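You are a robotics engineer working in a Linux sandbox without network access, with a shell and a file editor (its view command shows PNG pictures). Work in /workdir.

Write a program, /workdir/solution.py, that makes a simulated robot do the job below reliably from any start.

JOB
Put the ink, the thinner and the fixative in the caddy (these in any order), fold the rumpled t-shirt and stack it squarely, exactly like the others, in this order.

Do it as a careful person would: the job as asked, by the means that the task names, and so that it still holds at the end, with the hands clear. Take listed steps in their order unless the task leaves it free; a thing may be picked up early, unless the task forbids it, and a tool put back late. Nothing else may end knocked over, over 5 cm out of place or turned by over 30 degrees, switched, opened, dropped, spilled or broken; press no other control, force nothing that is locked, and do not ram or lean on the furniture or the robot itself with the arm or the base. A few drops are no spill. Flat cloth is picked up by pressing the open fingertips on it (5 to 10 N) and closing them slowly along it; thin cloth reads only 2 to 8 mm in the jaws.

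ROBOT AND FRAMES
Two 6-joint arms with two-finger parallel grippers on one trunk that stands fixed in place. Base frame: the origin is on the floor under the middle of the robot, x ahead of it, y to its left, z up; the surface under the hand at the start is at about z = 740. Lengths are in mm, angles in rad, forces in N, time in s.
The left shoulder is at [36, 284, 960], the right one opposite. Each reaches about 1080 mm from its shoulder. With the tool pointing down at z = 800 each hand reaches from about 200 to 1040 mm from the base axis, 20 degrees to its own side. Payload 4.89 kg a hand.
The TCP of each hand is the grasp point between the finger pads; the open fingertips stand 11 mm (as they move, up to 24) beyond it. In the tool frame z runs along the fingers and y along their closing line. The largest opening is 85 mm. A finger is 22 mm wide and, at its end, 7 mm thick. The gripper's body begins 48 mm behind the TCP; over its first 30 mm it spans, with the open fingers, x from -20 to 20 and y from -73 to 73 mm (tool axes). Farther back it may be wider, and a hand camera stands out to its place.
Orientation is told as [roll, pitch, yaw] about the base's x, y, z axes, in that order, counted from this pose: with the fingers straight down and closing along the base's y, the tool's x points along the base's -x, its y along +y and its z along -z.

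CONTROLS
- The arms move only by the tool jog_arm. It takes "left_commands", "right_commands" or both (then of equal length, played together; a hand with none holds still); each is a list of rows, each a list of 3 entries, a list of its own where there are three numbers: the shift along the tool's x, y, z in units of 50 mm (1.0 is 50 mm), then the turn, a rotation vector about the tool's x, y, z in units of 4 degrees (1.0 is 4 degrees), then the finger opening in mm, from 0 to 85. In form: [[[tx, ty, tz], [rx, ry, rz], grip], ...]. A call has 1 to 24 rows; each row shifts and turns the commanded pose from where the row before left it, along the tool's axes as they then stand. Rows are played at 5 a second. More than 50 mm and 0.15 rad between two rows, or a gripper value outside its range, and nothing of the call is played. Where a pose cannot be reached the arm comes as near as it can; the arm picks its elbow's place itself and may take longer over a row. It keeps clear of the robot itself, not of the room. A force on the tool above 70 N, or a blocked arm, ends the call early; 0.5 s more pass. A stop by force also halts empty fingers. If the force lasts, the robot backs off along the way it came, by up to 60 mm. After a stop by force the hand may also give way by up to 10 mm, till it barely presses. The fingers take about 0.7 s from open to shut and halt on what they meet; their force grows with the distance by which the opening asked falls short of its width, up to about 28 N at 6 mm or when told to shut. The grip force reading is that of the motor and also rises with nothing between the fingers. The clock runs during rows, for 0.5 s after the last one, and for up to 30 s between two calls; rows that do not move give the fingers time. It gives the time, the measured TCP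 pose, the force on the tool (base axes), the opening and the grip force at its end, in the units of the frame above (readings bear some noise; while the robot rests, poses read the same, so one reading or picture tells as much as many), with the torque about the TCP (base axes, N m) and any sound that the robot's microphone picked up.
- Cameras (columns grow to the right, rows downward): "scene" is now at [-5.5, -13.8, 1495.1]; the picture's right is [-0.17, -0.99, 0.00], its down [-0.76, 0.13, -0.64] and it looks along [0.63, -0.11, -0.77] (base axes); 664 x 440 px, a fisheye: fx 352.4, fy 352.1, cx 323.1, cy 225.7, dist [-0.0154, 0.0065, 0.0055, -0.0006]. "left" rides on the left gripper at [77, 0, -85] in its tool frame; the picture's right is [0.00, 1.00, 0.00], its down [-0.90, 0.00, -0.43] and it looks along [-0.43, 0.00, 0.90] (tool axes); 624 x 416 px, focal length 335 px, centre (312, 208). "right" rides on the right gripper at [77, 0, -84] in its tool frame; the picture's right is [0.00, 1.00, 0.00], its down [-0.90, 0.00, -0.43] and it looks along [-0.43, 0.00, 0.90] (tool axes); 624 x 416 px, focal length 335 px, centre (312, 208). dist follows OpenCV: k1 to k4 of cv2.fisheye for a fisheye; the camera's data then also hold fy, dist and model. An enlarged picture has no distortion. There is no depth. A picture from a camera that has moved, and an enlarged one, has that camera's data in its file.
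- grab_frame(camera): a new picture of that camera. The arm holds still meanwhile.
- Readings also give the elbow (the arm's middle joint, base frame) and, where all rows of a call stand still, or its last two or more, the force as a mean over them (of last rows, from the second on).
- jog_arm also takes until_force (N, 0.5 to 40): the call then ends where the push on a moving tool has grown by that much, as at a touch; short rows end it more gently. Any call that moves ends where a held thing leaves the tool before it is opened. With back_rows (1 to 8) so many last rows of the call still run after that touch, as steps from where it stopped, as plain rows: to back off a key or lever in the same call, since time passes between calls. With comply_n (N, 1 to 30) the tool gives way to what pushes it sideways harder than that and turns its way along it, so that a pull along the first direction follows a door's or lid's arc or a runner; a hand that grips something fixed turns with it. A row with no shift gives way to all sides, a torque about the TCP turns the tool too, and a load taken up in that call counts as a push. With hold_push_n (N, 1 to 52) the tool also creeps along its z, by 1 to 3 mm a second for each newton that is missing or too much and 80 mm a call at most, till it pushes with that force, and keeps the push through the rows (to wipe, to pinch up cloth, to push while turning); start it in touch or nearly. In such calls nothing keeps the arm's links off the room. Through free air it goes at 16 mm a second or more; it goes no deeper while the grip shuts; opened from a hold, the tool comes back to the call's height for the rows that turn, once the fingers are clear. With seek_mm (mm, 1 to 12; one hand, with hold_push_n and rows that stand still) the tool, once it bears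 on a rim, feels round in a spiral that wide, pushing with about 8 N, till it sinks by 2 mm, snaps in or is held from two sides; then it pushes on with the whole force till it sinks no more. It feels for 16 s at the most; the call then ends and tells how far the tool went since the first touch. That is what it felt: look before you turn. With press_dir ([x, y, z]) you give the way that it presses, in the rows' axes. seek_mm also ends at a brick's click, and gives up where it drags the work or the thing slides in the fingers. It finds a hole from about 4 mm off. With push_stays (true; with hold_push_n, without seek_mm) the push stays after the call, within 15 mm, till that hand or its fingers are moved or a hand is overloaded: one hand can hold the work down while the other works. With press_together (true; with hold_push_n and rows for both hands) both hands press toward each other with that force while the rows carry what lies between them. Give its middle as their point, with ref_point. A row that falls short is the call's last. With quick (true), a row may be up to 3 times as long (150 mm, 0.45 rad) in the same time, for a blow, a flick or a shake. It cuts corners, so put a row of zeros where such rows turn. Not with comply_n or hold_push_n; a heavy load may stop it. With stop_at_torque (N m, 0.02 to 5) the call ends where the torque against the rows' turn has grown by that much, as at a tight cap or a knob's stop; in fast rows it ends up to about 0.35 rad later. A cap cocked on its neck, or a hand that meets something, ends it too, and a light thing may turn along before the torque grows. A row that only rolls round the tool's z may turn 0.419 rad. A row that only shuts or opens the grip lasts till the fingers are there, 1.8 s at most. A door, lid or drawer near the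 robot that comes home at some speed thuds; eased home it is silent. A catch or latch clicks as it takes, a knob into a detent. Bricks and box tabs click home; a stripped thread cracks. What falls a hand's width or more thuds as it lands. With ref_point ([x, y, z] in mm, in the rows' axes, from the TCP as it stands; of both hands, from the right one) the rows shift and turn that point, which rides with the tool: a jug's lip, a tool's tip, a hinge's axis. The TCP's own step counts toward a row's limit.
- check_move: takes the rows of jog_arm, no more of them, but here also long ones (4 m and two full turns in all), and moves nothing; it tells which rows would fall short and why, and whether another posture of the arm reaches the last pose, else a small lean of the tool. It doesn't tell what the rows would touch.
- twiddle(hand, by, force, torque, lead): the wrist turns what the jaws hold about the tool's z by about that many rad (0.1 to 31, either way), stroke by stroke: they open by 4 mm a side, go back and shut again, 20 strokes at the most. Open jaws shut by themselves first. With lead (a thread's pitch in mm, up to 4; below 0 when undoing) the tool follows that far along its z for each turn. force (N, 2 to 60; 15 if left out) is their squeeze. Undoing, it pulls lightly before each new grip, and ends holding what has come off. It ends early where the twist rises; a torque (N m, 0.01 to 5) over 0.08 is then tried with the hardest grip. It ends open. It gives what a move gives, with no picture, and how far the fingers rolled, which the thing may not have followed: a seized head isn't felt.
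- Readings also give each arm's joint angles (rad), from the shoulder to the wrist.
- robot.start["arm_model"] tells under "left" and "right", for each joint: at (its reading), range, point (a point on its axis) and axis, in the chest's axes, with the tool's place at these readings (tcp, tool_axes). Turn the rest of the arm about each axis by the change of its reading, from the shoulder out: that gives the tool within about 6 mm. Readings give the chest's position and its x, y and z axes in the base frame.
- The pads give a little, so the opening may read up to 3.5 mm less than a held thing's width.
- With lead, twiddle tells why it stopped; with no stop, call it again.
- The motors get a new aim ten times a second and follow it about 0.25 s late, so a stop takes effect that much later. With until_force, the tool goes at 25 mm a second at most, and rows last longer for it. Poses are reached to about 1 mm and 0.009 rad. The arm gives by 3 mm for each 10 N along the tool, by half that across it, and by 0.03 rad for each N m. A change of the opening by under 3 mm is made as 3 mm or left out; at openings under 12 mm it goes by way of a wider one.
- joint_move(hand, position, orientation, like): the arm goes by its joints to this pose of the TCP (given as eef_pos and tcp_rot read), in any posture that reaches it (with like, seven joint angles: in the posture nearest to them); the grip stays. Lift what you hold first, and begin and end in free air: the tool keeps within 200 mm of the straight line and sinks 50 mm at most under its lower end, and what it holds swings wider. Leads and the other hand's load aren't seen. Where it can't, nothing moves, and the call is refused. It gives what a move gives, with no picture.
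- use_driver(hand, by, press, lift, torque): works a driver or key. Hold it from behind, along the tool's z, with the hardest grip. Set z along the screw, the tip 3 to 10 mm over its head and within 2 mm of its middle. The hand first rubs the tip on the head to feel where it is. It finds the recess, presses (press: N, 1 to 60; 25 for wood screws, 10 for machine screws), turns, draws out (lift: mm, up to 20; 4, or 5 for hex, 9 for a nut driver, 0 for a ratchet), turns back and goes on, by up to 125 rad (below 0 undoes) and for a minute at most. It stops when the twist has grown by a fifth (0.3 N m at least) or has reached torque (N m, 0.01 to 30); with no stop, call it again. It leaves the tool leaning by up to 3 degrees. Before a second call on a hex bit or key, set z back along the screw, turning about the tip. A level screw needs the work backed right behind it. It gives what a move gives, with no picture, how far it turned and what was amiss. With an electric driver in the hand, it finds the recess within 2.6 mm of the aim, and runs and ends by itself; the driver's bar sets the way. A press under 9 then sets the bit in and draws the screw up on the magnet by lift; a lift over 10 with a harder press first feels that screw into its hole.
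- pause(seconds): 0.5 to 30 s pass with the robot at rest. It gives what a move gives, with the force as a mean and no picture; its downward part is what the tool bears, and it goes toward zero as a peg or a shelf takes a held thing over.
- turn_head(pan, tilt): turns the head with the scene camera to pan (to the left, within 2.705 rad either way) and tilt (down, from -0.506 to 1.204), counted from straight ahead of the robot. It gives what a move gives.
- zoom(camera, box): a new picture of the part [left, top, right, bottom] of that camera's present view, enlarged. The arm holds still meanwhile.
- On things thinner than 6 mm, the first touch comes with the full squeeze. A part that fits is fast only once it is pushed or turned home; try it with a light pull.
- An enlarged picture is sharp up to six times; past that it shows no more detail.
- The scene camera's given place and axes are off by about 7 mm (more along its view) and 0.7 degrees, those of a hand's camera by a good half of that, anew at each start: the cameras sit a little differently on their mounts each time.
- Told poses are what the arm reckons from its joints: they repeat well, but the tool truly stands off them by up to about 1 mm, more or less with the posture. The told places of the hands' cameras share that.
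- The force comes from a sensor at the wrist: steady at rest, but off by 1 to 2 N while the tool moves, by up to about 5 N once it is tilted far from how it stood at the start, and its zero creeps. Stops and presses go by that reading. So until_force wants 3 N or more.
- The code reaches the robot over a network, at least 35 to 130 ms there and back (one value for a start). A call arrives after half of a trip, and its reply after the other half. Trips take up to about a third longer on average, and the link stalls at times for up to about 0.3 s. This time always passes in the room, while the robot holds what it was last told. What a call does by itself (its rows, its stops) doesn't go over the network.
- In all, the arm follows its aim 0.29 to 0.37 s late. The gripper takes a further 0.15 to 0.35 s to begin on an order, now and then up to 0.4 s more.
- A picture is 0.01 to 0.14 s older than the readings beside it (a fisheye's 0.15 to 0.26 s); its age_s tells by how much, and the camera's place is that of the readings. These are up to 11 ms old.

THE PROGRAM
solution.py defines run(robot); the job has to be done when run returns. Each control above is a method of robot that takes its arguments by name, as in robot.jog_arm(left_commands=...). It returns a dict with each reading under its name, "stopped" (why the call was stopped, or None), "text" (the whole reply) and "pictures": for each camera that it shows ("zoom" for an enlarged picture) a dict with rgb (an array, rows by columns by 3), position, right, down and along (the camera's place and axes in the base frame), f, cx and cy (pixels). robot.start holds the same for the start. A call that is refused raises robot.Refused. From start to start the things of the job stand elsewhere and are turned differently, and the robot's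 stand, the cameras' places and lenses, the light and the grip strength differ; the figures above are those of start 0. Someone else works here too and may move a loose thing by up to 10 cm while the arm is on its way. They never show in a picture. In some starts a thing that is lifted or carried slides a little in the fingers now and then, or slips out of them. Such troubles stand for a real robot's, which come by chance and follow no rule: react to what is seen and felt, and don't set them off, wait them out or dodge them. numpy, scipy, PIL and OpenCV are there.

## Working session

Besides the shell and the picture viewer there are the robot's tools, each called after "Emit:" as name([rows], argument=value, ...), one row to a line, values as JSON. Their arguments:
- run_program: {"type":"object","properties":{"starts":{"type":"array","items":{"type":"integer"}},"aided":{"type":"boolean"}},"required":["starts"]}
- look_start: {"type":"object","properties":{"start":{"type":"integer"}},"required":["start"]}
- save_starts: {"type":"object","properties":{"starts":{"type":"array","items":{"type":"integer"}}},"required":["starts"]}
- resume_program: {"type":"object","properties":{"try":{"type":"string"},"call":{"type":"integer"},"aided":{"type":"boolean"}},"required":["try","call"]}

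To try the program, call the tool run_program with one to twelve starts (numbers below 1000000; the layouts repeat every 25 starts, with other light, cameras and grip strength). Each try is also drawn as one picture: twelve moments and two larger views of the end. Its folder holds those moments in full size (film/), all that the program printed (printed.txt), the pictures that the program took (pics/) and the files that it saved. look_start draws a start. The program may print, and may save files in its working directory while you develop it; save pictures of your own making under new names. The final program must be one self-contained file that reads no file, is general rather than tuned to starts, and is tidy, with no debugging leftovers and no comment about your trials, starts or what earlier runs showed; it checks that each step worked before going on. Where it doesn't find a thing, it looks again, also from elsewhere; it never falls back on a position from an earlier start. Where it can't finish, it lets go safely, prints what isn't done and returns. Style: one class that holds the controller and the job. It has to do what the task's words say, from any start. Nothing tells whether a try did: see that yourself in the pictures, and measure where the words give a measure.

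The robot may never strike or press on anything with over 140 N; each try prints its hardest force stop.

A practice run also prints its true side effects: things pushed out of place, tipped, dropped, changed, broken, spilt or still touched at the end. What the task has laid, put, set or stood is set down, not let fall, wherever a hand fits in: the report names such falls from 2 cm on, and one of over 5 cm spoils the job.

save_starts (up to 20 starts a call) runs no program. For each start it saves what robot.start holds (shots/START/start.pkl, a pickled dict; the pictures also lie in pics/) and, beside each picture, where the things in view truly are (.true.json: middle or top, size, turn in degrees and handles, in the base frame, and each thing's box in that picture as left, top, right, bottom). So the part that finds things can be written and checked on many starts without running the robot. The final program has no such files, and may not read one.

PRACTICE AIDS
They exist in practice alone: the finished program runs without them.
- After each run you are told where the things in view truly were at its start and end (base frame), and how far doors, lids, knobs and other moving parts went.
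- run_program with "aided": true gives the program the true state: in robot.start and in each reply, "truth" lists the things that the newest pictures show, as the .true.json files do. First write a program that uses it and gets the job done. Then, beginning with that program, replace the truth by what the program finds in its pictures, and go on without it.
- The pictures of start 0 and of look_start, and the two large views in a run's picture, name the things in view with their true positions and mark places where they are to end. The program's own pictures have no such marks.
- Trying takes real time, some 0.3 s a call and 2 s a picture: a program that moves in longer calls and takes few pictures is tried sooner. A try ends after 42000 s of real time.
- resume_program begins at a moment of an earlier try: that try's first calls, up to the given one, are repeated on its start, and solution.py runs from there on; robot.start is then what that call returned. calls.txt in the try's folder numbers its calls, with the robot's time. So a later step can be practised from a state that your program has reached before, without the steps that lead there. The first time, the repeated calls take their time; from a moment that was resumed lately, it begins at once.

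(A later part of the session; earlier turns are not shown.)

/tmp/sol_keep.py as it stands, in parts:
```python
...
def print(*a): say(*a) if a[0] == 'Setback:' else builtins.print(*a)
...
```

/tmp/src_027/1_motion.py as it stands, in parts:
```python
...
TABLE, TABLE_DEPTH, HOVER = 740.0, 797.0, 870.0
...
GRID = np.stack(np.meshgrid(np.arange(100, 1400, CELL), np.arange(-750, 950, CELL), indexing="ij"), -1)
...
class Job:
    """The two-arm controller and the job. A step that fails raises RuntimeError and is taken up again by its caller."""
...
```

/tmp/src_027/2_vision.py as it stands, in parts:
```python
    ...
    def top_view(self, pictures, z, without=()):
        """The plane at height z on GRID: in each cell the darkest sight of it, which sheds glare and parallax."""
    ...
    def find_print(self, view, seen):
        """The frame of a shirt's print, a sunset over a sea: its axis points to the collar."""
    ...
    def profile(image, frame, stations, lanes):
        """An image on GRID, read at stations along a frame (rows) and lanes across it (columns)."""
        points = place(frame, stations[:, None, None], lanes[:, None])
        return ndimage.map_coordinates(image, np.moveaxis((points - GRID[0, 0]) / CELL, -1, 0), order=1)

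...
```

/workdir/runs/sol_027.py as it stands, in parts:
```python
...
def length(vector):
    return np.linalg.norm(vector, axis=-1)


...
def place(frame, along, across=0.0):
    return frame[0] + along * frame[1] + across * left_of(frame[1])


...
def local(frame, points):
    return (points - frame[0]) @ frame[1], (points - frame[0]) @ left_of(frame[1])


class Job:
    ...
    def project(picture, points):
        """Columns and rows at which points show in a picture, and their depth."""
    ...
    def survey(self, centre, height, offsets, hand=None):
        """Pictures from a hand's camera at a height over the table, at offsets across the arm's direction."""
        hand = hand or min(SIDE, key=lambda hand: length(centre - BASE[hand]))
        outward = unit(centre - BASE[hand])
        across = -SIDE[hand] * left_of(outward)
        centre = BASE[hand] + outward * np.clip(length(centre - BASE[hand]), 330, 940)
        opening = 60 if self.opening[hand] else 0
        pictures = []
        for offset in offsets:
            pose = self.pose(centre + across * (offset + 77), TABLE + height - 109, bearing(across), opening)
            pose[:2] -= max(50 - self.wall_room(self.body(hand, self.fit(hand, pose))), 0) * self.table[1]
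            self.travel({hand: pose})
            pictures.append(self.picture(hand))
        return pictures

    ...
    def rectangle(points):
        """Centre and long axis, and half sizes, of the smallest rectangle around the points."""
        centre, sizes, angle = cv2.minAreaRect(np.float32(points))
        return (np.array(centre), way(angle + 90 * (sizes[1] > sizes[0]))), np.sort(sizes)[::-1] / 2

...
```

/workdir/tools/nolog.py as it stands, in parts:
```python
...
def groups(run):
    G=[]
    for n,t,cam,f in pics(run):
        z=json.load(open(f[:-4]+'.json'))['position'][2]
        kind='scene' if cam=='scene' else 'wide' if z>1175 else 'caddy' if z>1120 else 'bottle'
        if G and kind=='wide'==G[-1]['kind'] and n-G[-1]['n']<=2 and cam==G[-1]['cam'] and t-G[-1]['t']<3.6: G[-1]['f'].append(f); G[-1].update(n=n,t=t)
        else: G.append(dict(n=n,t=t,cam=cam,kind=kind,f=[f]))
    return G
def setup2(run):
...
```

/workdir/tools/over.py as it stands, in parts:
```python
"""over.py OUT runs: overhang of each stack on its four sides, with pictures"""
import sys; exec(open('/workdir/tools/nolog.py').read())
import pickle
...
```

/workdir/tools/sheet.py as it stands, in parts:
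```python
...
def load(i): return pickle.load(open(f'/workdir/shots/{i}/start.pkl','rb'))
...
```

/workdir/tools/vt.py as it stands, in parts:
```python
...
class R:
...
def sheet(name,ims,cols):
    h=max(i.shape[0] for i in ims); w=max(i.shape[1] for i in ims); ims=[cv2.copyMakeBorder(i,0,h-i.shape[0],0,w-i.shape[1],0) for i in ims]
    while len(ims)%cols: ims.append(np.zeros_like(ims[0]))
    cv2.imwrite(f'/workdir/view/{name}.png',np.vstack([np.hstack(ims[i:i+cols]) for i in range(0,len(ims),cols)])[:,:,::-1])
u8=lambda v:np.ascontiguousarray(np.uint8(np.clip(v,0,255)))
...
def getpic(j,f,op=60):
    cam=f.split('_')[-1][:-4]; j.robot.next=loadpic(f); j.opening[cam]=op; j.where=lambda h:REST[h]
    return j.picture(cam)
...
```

Emit:
run_program(starts=[488,489,490,491,492,493,494,495,496,497,498,502])

```text
start 488: the program ran to its end; ended at 383 s after 195 calls; force stops 0; side effects: none; picture: runs/027_start488/film.png
truly, at the start (base frame, mm): ink middle [548.0, 220.0, 777.0], turned 86.0 degrees; paint caddy top [639.0, -10.0, 744.0], turned 77.0 degrees; thinner middle [637.0, 152.0, 777.0], turned -50.0 degrees; fixative middle [663.0, 297.0, 777.0], turned 149.0 degrees; painted t-shirt middle [897.0, 42.0, 772.0], its own corners (two of the hem, then the upper outer ends) [[819.0, 28.0, 741.0], [890.0, 45.0, 741.0], [958.0, -50.0, 741.0], [833.0, 111.0, 741.0]], the middle of its top edge [983.0, 29.0, 745.0], 20% lying open; caddy middle [639.0, -10.0, 757.0], turned 77.0 degrees; folded white t-shirt middle [407.0, 3.0, 771.0], turned -99.0 degrees; folded white t-shirt middle [417.0, 0.0, 750.0], turned -102.0 degrees
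truly, at the end (base frame, mm): ink middle [652.0, 38.0, 781.0], turned 80.0 degrees; paint caddy top [639.0, -10.0, 744.0], turned 77.0 degrees; thinner middle [631.0, -61.0, 781.0], turned -50.0 degrees; fixative middle [642.0, -12.0, 781.0], turned 150.0 degrees; painted t-shirt middle [390.0, 5.0, 796.0], its own corners (two of the hem, then the upper outer ends) [[480.0, 9.0, 792.0], [472.0, -25.0, 796.0], [432.0, 38.0, 798.0], [409.0, -40.0, 795.0]], the middle of its top edge [508.0, -15.0, 783.0], 27% lying open
Setback at 54 s: the bottle slipped out.

start 489: the program ran to its end; ended at 346 s after 182 calls; force stops 0; side effects: none; picture: runs/027_start489/film.png
truly, at the start (base frame, mm): ink middle [670.0, 179.0, 777.0], turned 12.0 degrees; paint caddy top [680.0, -58.0, 744.0], turned 94.0 degrees; thinner middle [619.0, -273.0, 777.0], turned 4.0 degrees; fixative middle [576.0, 1.0, 777.0], turned 172.0 degrees; painted t-shirt middle [909.0, -135.0, 772.0], its own corners (two of the hem, then the upper outer ends) [[831.0, -147.0, 741.0], [902.0, -132.0, 741.0], [968.0, -229.0, 741.0], [847.0, -64.0, 741.0]], the middle of its top edge [995.0, -149.0, 745.0], 21% lying open; caddy middle [680.0, -58.0, 757.0], turned 94.0 degrees; folded white t-shirt middle [385.0, -174.0, 771.0], turned -88.0 degrees; folded white t-shirt middle [395.0, -169.0, 750.0], turned -91.0 degrees
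truly, at the end (base frame, mm): ink middle [682.0, -66.0, 781.0], turned 13.0 degrees; paint caddy top [680.0, -58.0, 744.0], turned 94.0 degrees; thinner middle [677.0, -9.0, 781.0], turned 4.0 degrees; fixative middle [683.0, -108.0, 781.0], turned 172.0 degrees; painted t-shirt middle [380.0, -169.0, 796.0], its own corners (two of the hem, then the upper outer ends) [[469.0, -133.0, 789.0], [481.0, -194.0, 786.0], [385.0, -150.0, 805.0], [393.0, -206.0, 796.0]], the middle of its top edge [494.0, -170.0, 783.0], 25% lying open; folded white t-shirt middle [385.0, -174.0, 771.0], turned -88.0 degrees

start 490: the program ran to its end; ended at 334 s after 179 calls; force stops 0; side effects: none; picture: runs/027_start490/film.png
truly, at the start (base frame, mm): ink middle [506.0, 92.0, 777.0], turned -113.0 degrees; paint caddy top [708.0, -143.0, 744.0], turned -101.0 degrees; thinner middle [579.0, 56.0, 777.0], turned 129.0 degrees; fixative middle [649.0, 112.0, 777.0], turned 67.0 degrees; painted t-shirt middle [882.0, 21.0, 772.0], its own corners (two of the hem, then the upper outer ends) [[808.0, 50.0, 741.0], [877.0, 27.0, 741.0], [885.0, -89.0, 741.0], [864.0, 114.0, 741.0]], the middle of its top edge [948.0, -34.0, 745.0], 21% lying open; caddy middle [708.0, -143.0, 757.0], turned -101.0 degrees; folded white t-shirt middle [398.0, -94.0, 771.0], turned -85.0 degrees; folded white t-shirt middle [410.0, -86.0, 750.0], turned -88.0 degrees
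truly, at the end (base frame, mm): ink middle [716.0, -93.0, 781.0], turned -113.0 degrees; paint caddy top [708.0, -143.0, 744.0], turned -101.0 degrees; thinner middle [697.0, -195.0, 781.0], turned -154.0 degrees; fixative middle [707.0, -142.0, 781.0], turned 67.0 degrees; painted t-shirt middle [383.0, -100.0, 798.0], its own corners (two of the hem, then the upper outer ends) [[472.0, 9.0, 780.0], [468.0, -125.0, 784.0], [391.0, -52.0, 807.0], [428.0, -83.0, 803.0]], the middle of its top edge [506.0, -92.0, 783.0], 29% lying open

start 491: the program ran to its end; ended at 315 s after 166 calls; force stops 0; side effects: none; picture: runs/027_start491/film.png
truly, at the start (base frame, mm): ink middle [590.0, -92.0, 777.0], turned -157.0 degrees; paint caddy top [711.0, -240.0, 744.0], turned -76.0 degrees; thinner middle [654.0, 135.0, 777.0], turned -123.0 degrees; fixative middle [666.0, -44.0, 777.0], turned 46.0 degrees; painted t-shirt middle [855.0, -191.0, 772.0], its own corners (two of the hem, then the upper outer ends) [[780.0, -216.0, 741.0], [848.0, -189.0, 741.0], [929.0, -274.0, 741.0], [783.0, -131.0, 741.0]], the middle of its top edge [942.0, -191.0, 745.0], 20% lying open; folded white t-shirt middle [403.0, -210.0, 771.0], turned -89.0 degrees; folded white t-shirt middle [413.0, -206.0, 750.0], turned -91.0 degrees; caddy middle [711.0, -240.0, 757.0], turned -76.0 degrees
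truly, at the end (base frame, mm): ink middle [720.0, -284.0, 781.0], turned -142.0 degrees; paint caddy top [711.0, -240.0, 744.0], turned -76.0 degrees; thinner middle [697.0, -185.0, 781.0], turned -124.0 degrees; fixative middle [709.0, -235.0, 781.0], turned 46.0 degrees; painted t-shirt middle [390.0, -218.0, 796.0], its own corners (two of the hem, then the upper outer ends) [[474.0, -158.0, 792.0], [457.0, -267.0, 795.0], [423.0, -188.0, 797.0], [438.0, -264.0, 807.0]], the middle of its top edge [512.0, -221.0, 783.0], 27% lying open; folded white t-shirt middle [403.0, -210.0, 771.0], turned -89.0 degrees; folded white t-shirt middle [413.0, -206.0, 750.0], turned -91.0 degrees

start 492: the program ran to its end; ended at 342 s after 182 calls; force stops 0; side effects: none; picture: runs/027_start492/film.png
truly, at the start (base frame, mm): ink middle [542.0, -48.0, 777.0], turned -131.0 degrees; paint caddy top [652.0, -103.0, 744.0], turned -119.0 degrees; thinner middle [699.0, 87.0, 777.0], turned -140.0 degrees; fixative middle [765.0, 52.0, 777.0], turned 22.0 degrees; painted t-shirt middle [901.0, -131.0, 772.0], its own corners (two of the hem, then the upper outer ends) [[821.0, -130.0, 741.0], [894.0, -127.0, 741.0], [943.0, -233.0, 741.0], [851.0, -50.0, 741.0]], the middle of its top edge [983.0, -159.0, 745.0], 21% lying open; folded white t-shirt middle [402.0, -205.0, 771.0], turned -89.0 degrees; folded white t-shirt middle [412.0, -201.0, 750.0], turned -92.0 degrees; caddy middle [652.0, -103.0, 757.0], turned -119.0 degrees
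truly, at the end (base frame, mm): ink middle [675.0, -58.0, 781.0], turned -131.0 degrees; paint caddy top [652.0, -103.0, 744.0], turned -119.0 degrees; thinner middle [651.0, -100.0, 781.0], turned -142.0 degrees; fixative middle [628.0, -140.0, 781.0], turned 84.0 degrees; painted t-shirt middle [384.0, -198.0, 798.0], its own corners (two of the hem, then the upper outer ends) [[454.0, -183.0, 796.0], [480.0, -263.0, 793.0], [422.0, -163.0, 811.0], [422.0, -202.0, 808.0]], the middle of its top edge [503.0, -207.0, 783.0], 26% lying open; folded white t-shirt middle [402.0, -205.0, 771.0], turned -89.0 degrees; folded white t-shirt middle [412.0, -201.0, 750.0], turned -92.0 degrees

start 493: the program ran to its end; ended at 374 s after 192 calls; force stops 0; side effects: none; picture: runs/027_start493/film.png
truly, at the start (base frame, mm): ink middle [467.0, 204.0, 777.0], turned -47.0 degrees; paint caddy top [584.0, -50.0, 744.0], turned -86.0 degrees; thinner middle [528.0, 262.0, 777.0], turned 135.0 degrees; fixative middle [685.0, 151.0, 777.0], turned -36.0 degrees; painted t-shirt middle [851.0, 35.0, 772.0], its own corners (two of the hem, then the upper outer ends) [[775.0, 13.0, 741.0], [843.0, 37.0, 741.0], [921.0, -50.0, 741.0], [780.0, 98.0, 741.0]], the middle of its top edge [937.0, 32.0, 745.0], 21% lying open; caddy middle [584.0, -50.0, 757.0], turned -86.0 degrees; folded white t-shirt middle [336.0, 19.0, 771.0], turned -89.0 degrees; folded white t-shirt middle [346.0, 24.0, 750.0], turned -91.0 degrees
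truly, at the end (base frame, mm): ink middle [583.0, -46.0, 781.0], turned -47.0 degrees; paint caddy top [584.0, -50.0, 744.0], turned -86.0 degrees; thinner middle [580.0, 3.0, 781.0], turned 135.0 degrees; fixative middle [587.0, -98.0, 781.0], turned -35.0 degrees; painted t-shirt middle [321.0, 19.0, 796.0], its own corners (two of the hem, then the upper outer ends) [[400.0, 44.0, 790.0], [401.0, -36.0, 787.0], [379.0, 52.0, 802.0], [360.0, -26.0, 790.0]], the middle of its top edge [447.0, 23.0, 783.0], 28% lying open

start 494: the program ran to its end; ended at 561 s after 299 calls; force stops 0; side effects: none; picture: runs/027_start494/film.png
truly, at the start (base frame, mm): ink middle [641.0, -100.0, 777.0], turned 89.0 degrees; paint caddy top [695.0, -239.0, 744.0], turned -98.0 degrees; thinner middle [669.0, 26.0, 777.0], turned 145.0 degrees; fixative middle [478.0, 21.0, 777.0], turned 135.0 degrees; painted t-shirt middle [870.0, -181.0, 772.0], its own corners (two of the hem, then the upper outer ends) [[792.0, -167.0, 741.0], [864.0, -175.0, 741.0], [895.0, -288.0, 741.0], [834.0, -93.0, 741.0]], the middle of its top edge [946.0, -222.0, 745.0], 21% lying open; folded white t-shirt middle [392.0, -210.0, 771.0], turned -90.0 degrees; folded white t-shirt middle [402.0, -208.0, 750.0], turned -93.0 degrees; caddy middle [695.0, -239.0, 757.0], turned -98.0 degrees
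truly, at the end (base frame, mm): ink middle [689.0, -287.0, 781.0], turned 85.0 degrees; paint caddy top [695.0, -239.0, 744.0], turned -98.0 degrees; thinner middle [696.0, -236.0, 781.0], turned 146.0 degrees; fixative middle [704.0, -188.0, 781.0], turned 134.0 degrees; painted t-shirt middle [384.0, -211.0, 796.0], its own corners (two of the hem, then the upper outer ends) [[453.0, -191.0, 792.0], [476.0, -270.0, 784.0], [396.0, -213.0, 798.0], [411.0, -254.0, 799.0]], the middle of its top edge [508.0, -228.0, 784.0], 27% lying open; folded white t-shirt middle [392.0, -210.0, 771.0], turned -90.0 degrees; folded white t-shirt middle [402.0, -208.0, 750.0], turned -93.0 degrees

start 495: the program ran to its end; ended at 339 s after 188 calls; force stops 0; side effects: none; picture: runs/027_start495/film.png
truly, at the start (base frame, mm): ink middle [638.0, -39.0, 777.0], turned 110.0 degrees; paint caddy top [670.0, -233.0, 744.0], turned -83.0 degrees; thinner middle [518.0, -57.0, 777.0], turned 26.0 degrees; fixative middle [720.0, 52.0, 777.0], turned -105.0 degrees; painted t-shirt middle [955.0, -197.0, 772.0], its own corners (two of the hem, then the upper outer ends) [[875.0, -197.0, 741.0], [948.0, -193.0, 741.0], [998.0, -299.0, 741.0], [905.0, -117.0, 741.0]], the middle of its top edge [1037.0, -225.0, 745.0], 21% lying open; caddy middle [670.0, -233.0, 757.0], turned -83.0 degrees; folded white t-shirt middle [458.0, -211.0, 771.0], turned -92.0 degrees; folded white t-shirt middle [468.0, -210.0, 750.0], turned -94.0 degrees
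truly, at the end (base frame, mm): ink middle [680.0, -279.0, 781.0], turned 110.0 degrees; paint caddy top [670.0, -233.0, 744.0], turned -83.0 degrees; thinner middle [673.0, -230.0, 781.0], turned 25.0 degrees; fixative middle [668.0, -179.0, 781.0], turned -107.0 degrees; painted t-shirt middle [443.0, -216.0, 796.0], its own corners (two of the hem, then the upper outer ends) [[541.0, -160.0, 788.0], [525.0, -266.0, 785.0], [468.0, -167.0, 803.0], [463.0, -239.0, 798.0]], the middle of its top edge [569.0, -229.0, 783.0], 28% lying open; folded white t-shirt middle [458.0, -211.0, 771.0], turned -92.0 degrees; folded white t-shirt middle [468.0, -210.0, 750.0], turned -94.0 degrees

start 496: the program ran to its end; ended at 372 s after 193 calls; force stops 0; side effects: none; picture: runs/027_start496/film.png
truly, at the start (base frame, mm): ink middle [713.0, -131.0, 777.0], turned -23.0 degrees; paint caddy top [666.0, -289.0, 744.0], turned -105.0 degrees; thinner middle [888.0, -80.0, 777.0], turned -55.0 degrees; fixative middle [738.0, 57.0, 777.0], turned 138.0 degrees; painted t-shirt middle [887.0, -342.0, 772.0], its own corners (two of the hem, then the upper outer ends) [[820.0, -301.0, 741.0], [884.0, -335.0, 741.0], [871.0, -451.0, 741.0], [886.0, -248.0, 741.0]], the middle of its top edge [943.0, -408.0, 745.0], 20% lying open; folded white t-shirt middle [486.0, -82.0, 771.0], turned -133.0 degrees; folded white t-shirt middle [497.0, -86.0, 750.0], turned -135.0 degrees; caddy middle [666.0, -289.0, 757.0], turned -105.0 degrees
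truly, at the end (base frame, mm): ink middle [653.0, -336.0, 781.0], turned -24.0 degrees; paint caddy top [666.0, -289.0, 744.0], turned -105.0 degrees; thinner middle [667.0, -288.0, 781.0], turned -54.0 degrees; fixative middle [679.0, -241.0, 781.0], turned 138.0 degrees; painted t-shirt middle [481.0, -71.0, 797.0], its own corners (two of the hem, then the upper outer ends) [[588.0, -92.0, 787.0], [514.0, -177.0, 785.0], [509.0, -97.0, 801.0], [473.0, -105.0, 800.0]], the middle of its top edge [562.0, -156.0, 783.0], 26% lying open

start 497: the program ran to its end; ended at 347 s after 182 calls; force stops 0; side effects: none; picture: runs/027_start497/film.png
truly, at the start (base frame, mm): ink middle [670.0, -42.0, 777.0], turned 1.0 degrees; paint caddy top [568.0, -85.0, 744.0], turned -82.0 degrees; thinner middle [395.0, 210.0, 777.0], turned -37.0 degrees; fixative middle [613.0, 183.0, 777.0], turned 42.0 degrees; painted t-shirt middle [773.0, -53.0, 772.0], its own corners (two of the hem, then the upper outer ends) [[695.0, -36.0, 741.0], [767.0, -47.0, 741.0], [794.0, -161.0, 741.0], [740.0, 36.0, 741.0]], the middle of its top edge [847.0, -97.0, 745.0], 21% lying open; caddy middle [568.0, -85.0, 757.0], turned -82.0 degrees; folded white t-shirt middle [353.0, -60.0, 771.0], turned -89.0 degrees; folded white t-shirt middle [363.0, -56.0, 750.0], turned -91.0 degrees
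truly, at the end (base frame, mm): ink middle [575.0, -130.0, 781.0], turned 1.0 degrees; paint caddy top [568.0, -85.0, 744.0], turned -82.0 degrees; thinner middle [561.0, -29.0, 781.0], turned -37.0 degrees; fixative middle [568.0, -82.0, 781.0], turned 43.0 degrees; painted t-shirt middle [344.0, -54.0, 796.0], its own corners (two of the hem, then the upper outer ends) [[439.0, -37.0, 791.0], [425.0, -99.0, 785.0], [372.0, -3.0, 799.0], [368.0, -99.0, 799.0]], the middle of its top edge [464.0, -55.0, 782.0], 26% lying open

start 498: the program ran to its end; ended at 354 s after 193 calls; force stops 0; side effects: none; picture: runs/027_start498/film.png
truly, at the start (base frame, mm): ink middle [642.0, -89.0, 777.0], turned -151.0 degrees; paint caddy top [615.0, -313.0, 744.0], turned -113.0 degrees; thinner middle [861.0, -221.0, 777.0], turned 132.0 degrees; fixative middle [742.0, -217.0, 777.0], turned 124.0 degrees; painted t-shirt middle [820.0, -411.0, 772.0], its own corners (two of the hem, then the upper outer ends) [[752.0, -369.0, 741.0], [816.0, -404.0, 741.0], [803.0, -520.0, 741.0], [819.0, -317.0, 741.0]], the middle of its top edge [875.0, -478.0, 745.0], 21% lying open; folded white t-shirt middle [419.0, -150.0, 771.0], turned -134.0 degrees; folded white t-shirt middle [429.0, -155.0, 750.0], turned -136.0 degrees; caddy middle [615.0, -313.0, 757.0], turned -113.0 degrees
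truly, at the end (base frame, mm): ink middle [616.0, -312.0, 781.0], turned -150.0 degrees; paint caddy top [615.0, -313.0, 744.0], turned -113.0 degrees; thinner middle [637.0, -266.0, 781.0], turned 132.0 degrees; fixative middle [595.0, -358.0, 781.0], turned 123.0 degrees; painted t-shirt middle [421.0, -151.0, 795.0], its own corners (two of the hem, then the upper outer ends) [[546.0, -173.0, 774.0], [446.0, -254.0, 791.0], [464.0, -148.0, 796.0], [396.0, -188.0, 794.0]], the middle of its top edge [497.0, -238.0, 780.0], 28% lying open; caddy middle [615.0, -313.0, 757.0], turned -113.0 degrees; folded white t-shirt middle [419.0, -150.0, 771.0], turned -134.0 degrees

start 502: the program ran to its end; ended at 418 s after 219 calls; force stops 0; side effects: none; picture: runs/027_start502/film.png
truly, at the start (base frame, mm): ink middle [734.0, 31.0, 777.0], turned -128.0 degrees; paint caddy top [726.0, -193.0, 744.0], turned 44.0 degrees; thinner middle [661.0, -76.0, 777.0], turned -64.0 degrees; fixative middle [847.0, -31.0, 777.0], turned -96.0 degrees; painted t-shirt middle [867.0, -319.0, 772.0], its own corners (two of the hem, then the upper outer ends) [[802.0, -273.0, 741.0], [864.0, -311.0, 741.0], [844.0, -427.0, 741.0], [871.0, -224.0, 741.0]], the middle of its top edge [918.0, -388.0, 745.0], 20% lying open; folded white t-shirt middle [515.0, 27.0, 771.0], turned -132.0 degrees; folded white t-shirt middle [527.0, 23.0, 750.0], turned -135.0 degrees; caddy middle [726.0, -193.0, 757.0], turned 44.0 degrees
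truly, at the end (base frame, mm): ink middle [761.0, -160.0, 781.0], turned -128.0 degrees; paint caddy top [726.0, -193.0, 744.0], turned 43.0 degrees; thinner middle [689.0, -232.0, 781.0], turned 12.0 degrees; fixative middle [728.0, -194.0, 781.0], turned -96.0 degrees; painted t-shirt middle [509.0, 39.0, 796.0], its own corners (two of the hem, then the upper outer ends) [[616.0, 10.0, 794.0], [546.0, -60.0, 796.0], [564.0, 51.0, 800.0], [492.0, -8.0, 792.0]], the middle of its top edge [592.0, -39.0, 786.0], 25% lying open
```

```bash
cd /workdir && cmp solution.py runs/sol_027.py && cmp solution.py runs/027_start502/solution.py && echo "solution.py is the version that was run"; grep -H . runs/027_*/printed.txt; (python3 tools/over.py o1 $(cd runs; ls -d 027_* | head -6) > /tmp/h1.txt 2>&1 & python3 tools/over.py o2 $(cd runs; ls -d 027_* | tail -6) > /tmp/h2.txt 2>&1; wait); cat /tmp/h1.txt /tmp/h2.txt; python3 - <<'EOF'
exec(open('/workdir/tools/vt.py').read())
import pickle
sheet('a',[cv2.resize(i,None,fx=1.4,fy=1.4,interpolation=cv2.INTER_CUBIC) for i in sum([pickle.load(open(f'/tmp/{o}.pk','rb')) for o in('o1','o2')],[])],5)
EOF
```

```text
solution.py is the version that was run
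runs/027_start488/printed.txt:Setback at 54 s: the bottle slipped out.
027_start488 t369 half [104.  87.] over collar -1 fold 11 left 6 right 3 growth [10.  9.] turn -1.0 print [ 0. -2.]
027_start489 t334 half [104.  87.] over collar 6 fold -6 left 4 right -4 growth [ 0. -0.] turn 4.9 print [7. 5.]
027_start490 t323 half [103.  88.] over collar 5 fold 6 left 7 right 6 growth [11. 13.] turn 2.4 print [  5. -11.]
027_start491 t305 half [105.  88.] over collar 6 fold 8 left -4 right 4 growth [14.  1.] turn -2.3 print [  6. -10.]
027_start492 t332 half [103.  87.] over collar 1 fold 13 left 4 right -5 growth [14. -1.] turn -4.1 print [0. 7.]
027_start493 t361 half [106.  88.] over collar 7 fold 12 left 0 right 2 growth [19.  3.] turn -0.1 print [6. 6.]
027_start494 t293 half [105.  87.] over collar 17 fold 6 left 16 right -6 growth [23. 10.] turn 0.0 print [17. 11.]
027_start494 t550 half [105.  87.] over collar 14 fold 4 left -2 right -0 growth [18. -2.] turn 0.0 print [12. -6.]
027_start495 t329 half [103.  88.] over collar 10 fold 8 left -1 right 2 growth [18.  1.] turn -1.3 print [ 7. -9.]
027_start496 t362 half [108.  89.] over collar 4 fold -3 left 8 right -2 growth [2. 7.] turn 4.9 print [ 2. -1.]
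027_start497 t335 half [106.  88.] over collar 8 fold -0 left 6 right -2 growth [8. 4.] turn 0.0 print [5. 7.]
027_start498 t345 half [106.  88.] over collar 13 fold -5 left 9 right 14 growth [ 8. 23.] turn 4.6 print [12.  2.]
027_start502 t404 half [104.  91.] over collar -1 fold 2 left 3 right -3 growth [0. 0.] turn -1.5 print [-3. -0.]
```

View /workdir/view/a.png

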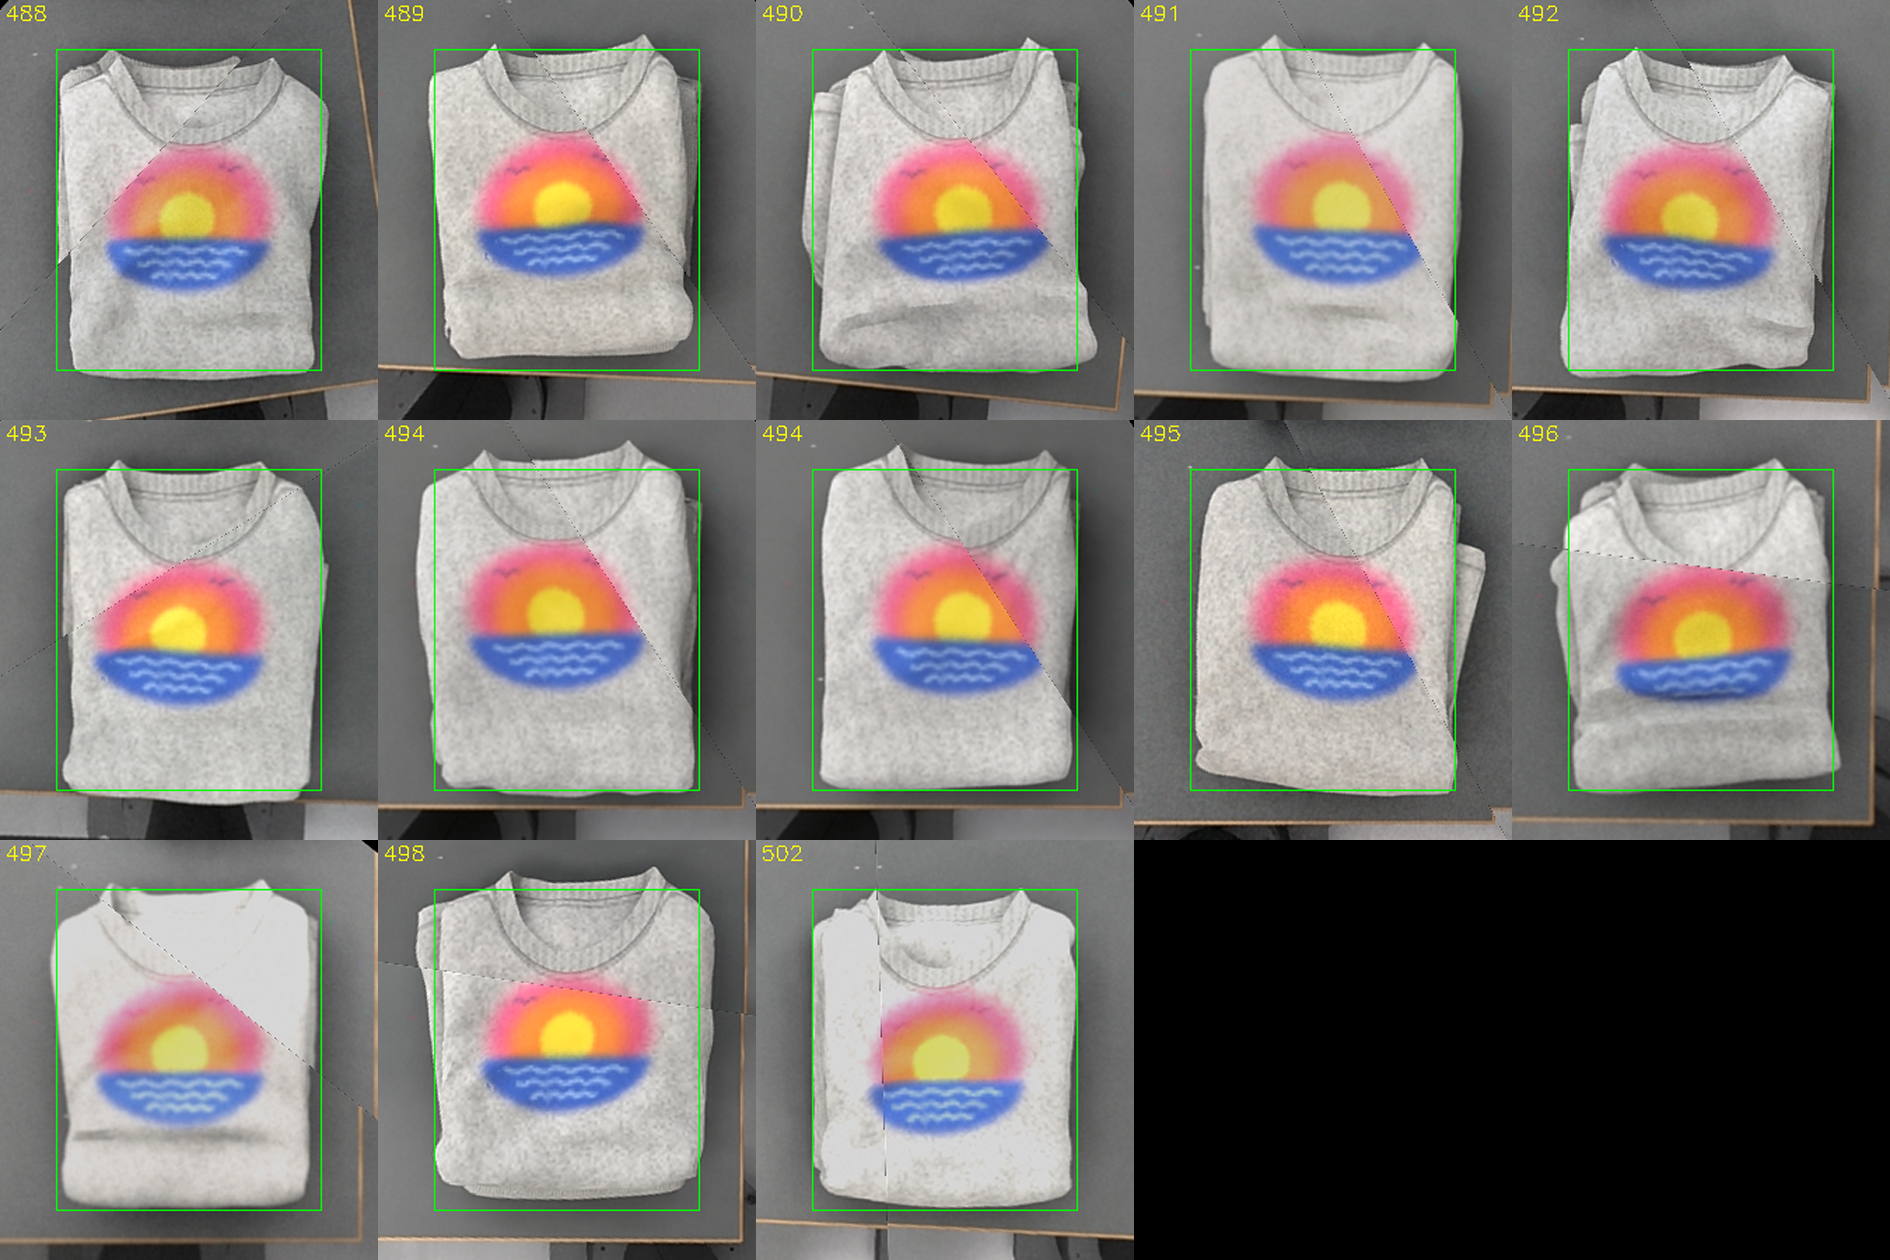

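```bash
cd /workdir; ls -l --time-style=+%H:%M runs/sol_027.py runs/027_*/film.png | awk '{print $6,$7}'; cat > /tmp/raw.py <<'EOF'
exec(open('/workdir/tools/nolog.py').read())
ims=[]
for run in ('027_start495','027_start490'):
    j,G,k=setup2(run); fr=j.pile[0]
    g=[g for i,g in enumerate(G) if i>k+3 and g['kind']=='wide' and len(g['f'])==2 and G[i-1]['kind']=='scene' and length(np.array(json.load(open(g['f'][1][:-4]+'.json'))['position'][:2])-fr[0])<120][-1]
    a,b=np.arange(150,-150,-.75),np.arange(140,-140,-.75); Q=place(fr,a[:,None,None],b[None,:,None]); Q=np.dstack([Q,np.full(Q.shape[:2],785)])
    P=[getpic(j,f) for f in g['f']]+[getpic(j,[x for x in G if x['kind']=='scene'][-1]['f'][0])]
    for p in P:
        print(run,'camera at',np.round(local(fr,np.array(p['position'][:2]))),round(p['position'][2]))
        c,r,_=j.project(p,Q); im=cv2.remap(np.float32(p['rgb']),c,r,cv2.INTER_CUBIC); im=u8(im*215/np.percentile(im,95))
        cv2.rectangle(im,(int((140-94.5)/.75),int((150-114.5)/.75)),(int((140+94.5)/.75),int((150+114.5)/.75)),(0,255,0)); cv2.putText(im,run[-3:],(3,14),0,.5,(255,255,0)); ims.append(im)
sheet('b',ims,3)
EOF
python3 /tmp/raw.py
```

```text
00:00 runs/027_start488/film.png
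00:00 runs/027_start489/film.png
00:00 runs/027_start490/film.png
00:00 runs/027_start491/film.png
00:00 runs/027_start492/film.png
00:00 runs/027_start493/film.png
00:00 runs/027_start494/film.png
00:00 runs/027_start495/film.png
00:00 runs/027_start496/film.png
00:00 runs/027_start497/film.png
00:00 runs/027_start498/film.png
00:00 runs/027_start502/film.png
02:31 runs/sol_027.py
027_start495 camera at [  74. -132.] 1188
027_start495 camera at [-0. -0.] 1189
027_start495 camera at [-462.  202.] 1494
027_start490 camera at [  92. -119.] 1189
027_start490 camera at [-0.  0.] 1190
027_start490 camera at [-391.  133.] 1494
```

View /workdir/view/b.png

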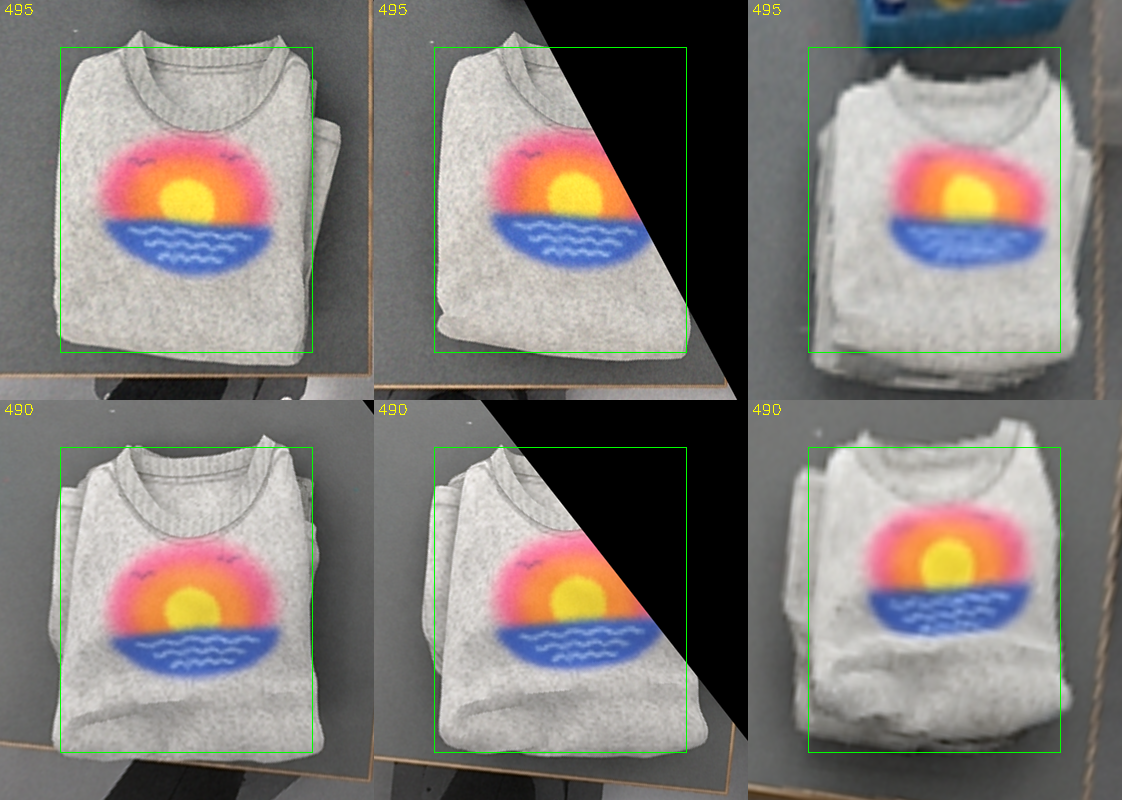

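```bash
cd /workdir && cat > /tmp/mask.py <<'EOF'
exec(open('/workdir/tools/nolog.py').read())
import pickle
D=[]
for run in sys.argv[2:]:
    try: j,G,k=setup2(run); fr=j.pile[0]
    except Exception: continue
    G=[h for g in G for h in ([dict(g,f=g['f'][:2]),dict(g,f=g['f'][2:])] if len(g['f'])==5 else [g])]
    for i,g in enumerate(G):
        if i>k+3 and g['kind']=='wide' and len(g['f'])==2 and G[i-1]['kind']=='scene' and length(np.array(json.load(open(g['f'][1][:-4]+'.json'))['position'][:2])-fr[0])<120:
            D.append(dict(run=run,t=g['t'],pile=j.pile,P=[getpic(j,f) for f in g['f']],before=[getpic(j,f) for f in G[k]['f']]))
pickle.dump(D,open(f'/tmp/{sys.argv[1]}.pk','wb')); print(len(D))
EOF
(python3 /tmp/mask.py s1 $(cd runs; ls -d 027_* 024_*) & python3 /tmp/mask.py s2 $(cd runs; ls -d 026_* 023_*); wait)
cat > /tmp/m2.py <<'EOF'
exec(open('/workdir/tools/vt.py').read())
import pickle
D=sum([pickle.load(open(f'/tmp/{o}.pk','rb')) for o in('s1','s2')],[]); j=Job(R(load(0))); ims=[]
for d in D:
    if d['run'][-3:] not in ('495','380','390','483','490','477'): continue
    view,seen=j.top_view(d['P'],TABLE+58); motif=j.find_print(view,seen)
    value,distance=cv2.GaussianBlur(view.max(2),(0,0),0.8),length(GRID-motif[0])
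    cloth,around=(np.median(value[seen&(distance>a)&(distance<b)]) for a,b in((60,85),(150,220)))
    white=seen&(distance<260)&((value>0.4*cloth+0.6*around)|(distance<70))
    w2=cv2.morphologyEx(np.uint8(ndimage.binary_fill_holes(white)),cv2.MORPH_OPEN,np.ones((5,5)))>0
    f=lambda im:j.profile(np.float32(im),d['pile'][0],np.arange(150,-150,-1.),np.arange(140,-140,-1.))
    print(d['run'],cloth,around)
    a=u8(np.dstack([f(value)]*3)); cv2.putText(a,d['run'][-3:],(3,14),0,.5,(255,255,0))
    ims.append(np.vstack([a,u8(np.dstack([f(white)*255,f(w2)*255,f(w2)*255]))]))
sheet('b',ims,6)
EOF
python3 /tmp/m2.py
```

```text
23
23
024_start380 221.00313 127.93067
024_start390 187.157 107.808
027_start490 188.9092 110.987526
027_start495 166.9012 97.384964
026_start477 254.96442 166.55872
026_start483 218.85071 134.635
```

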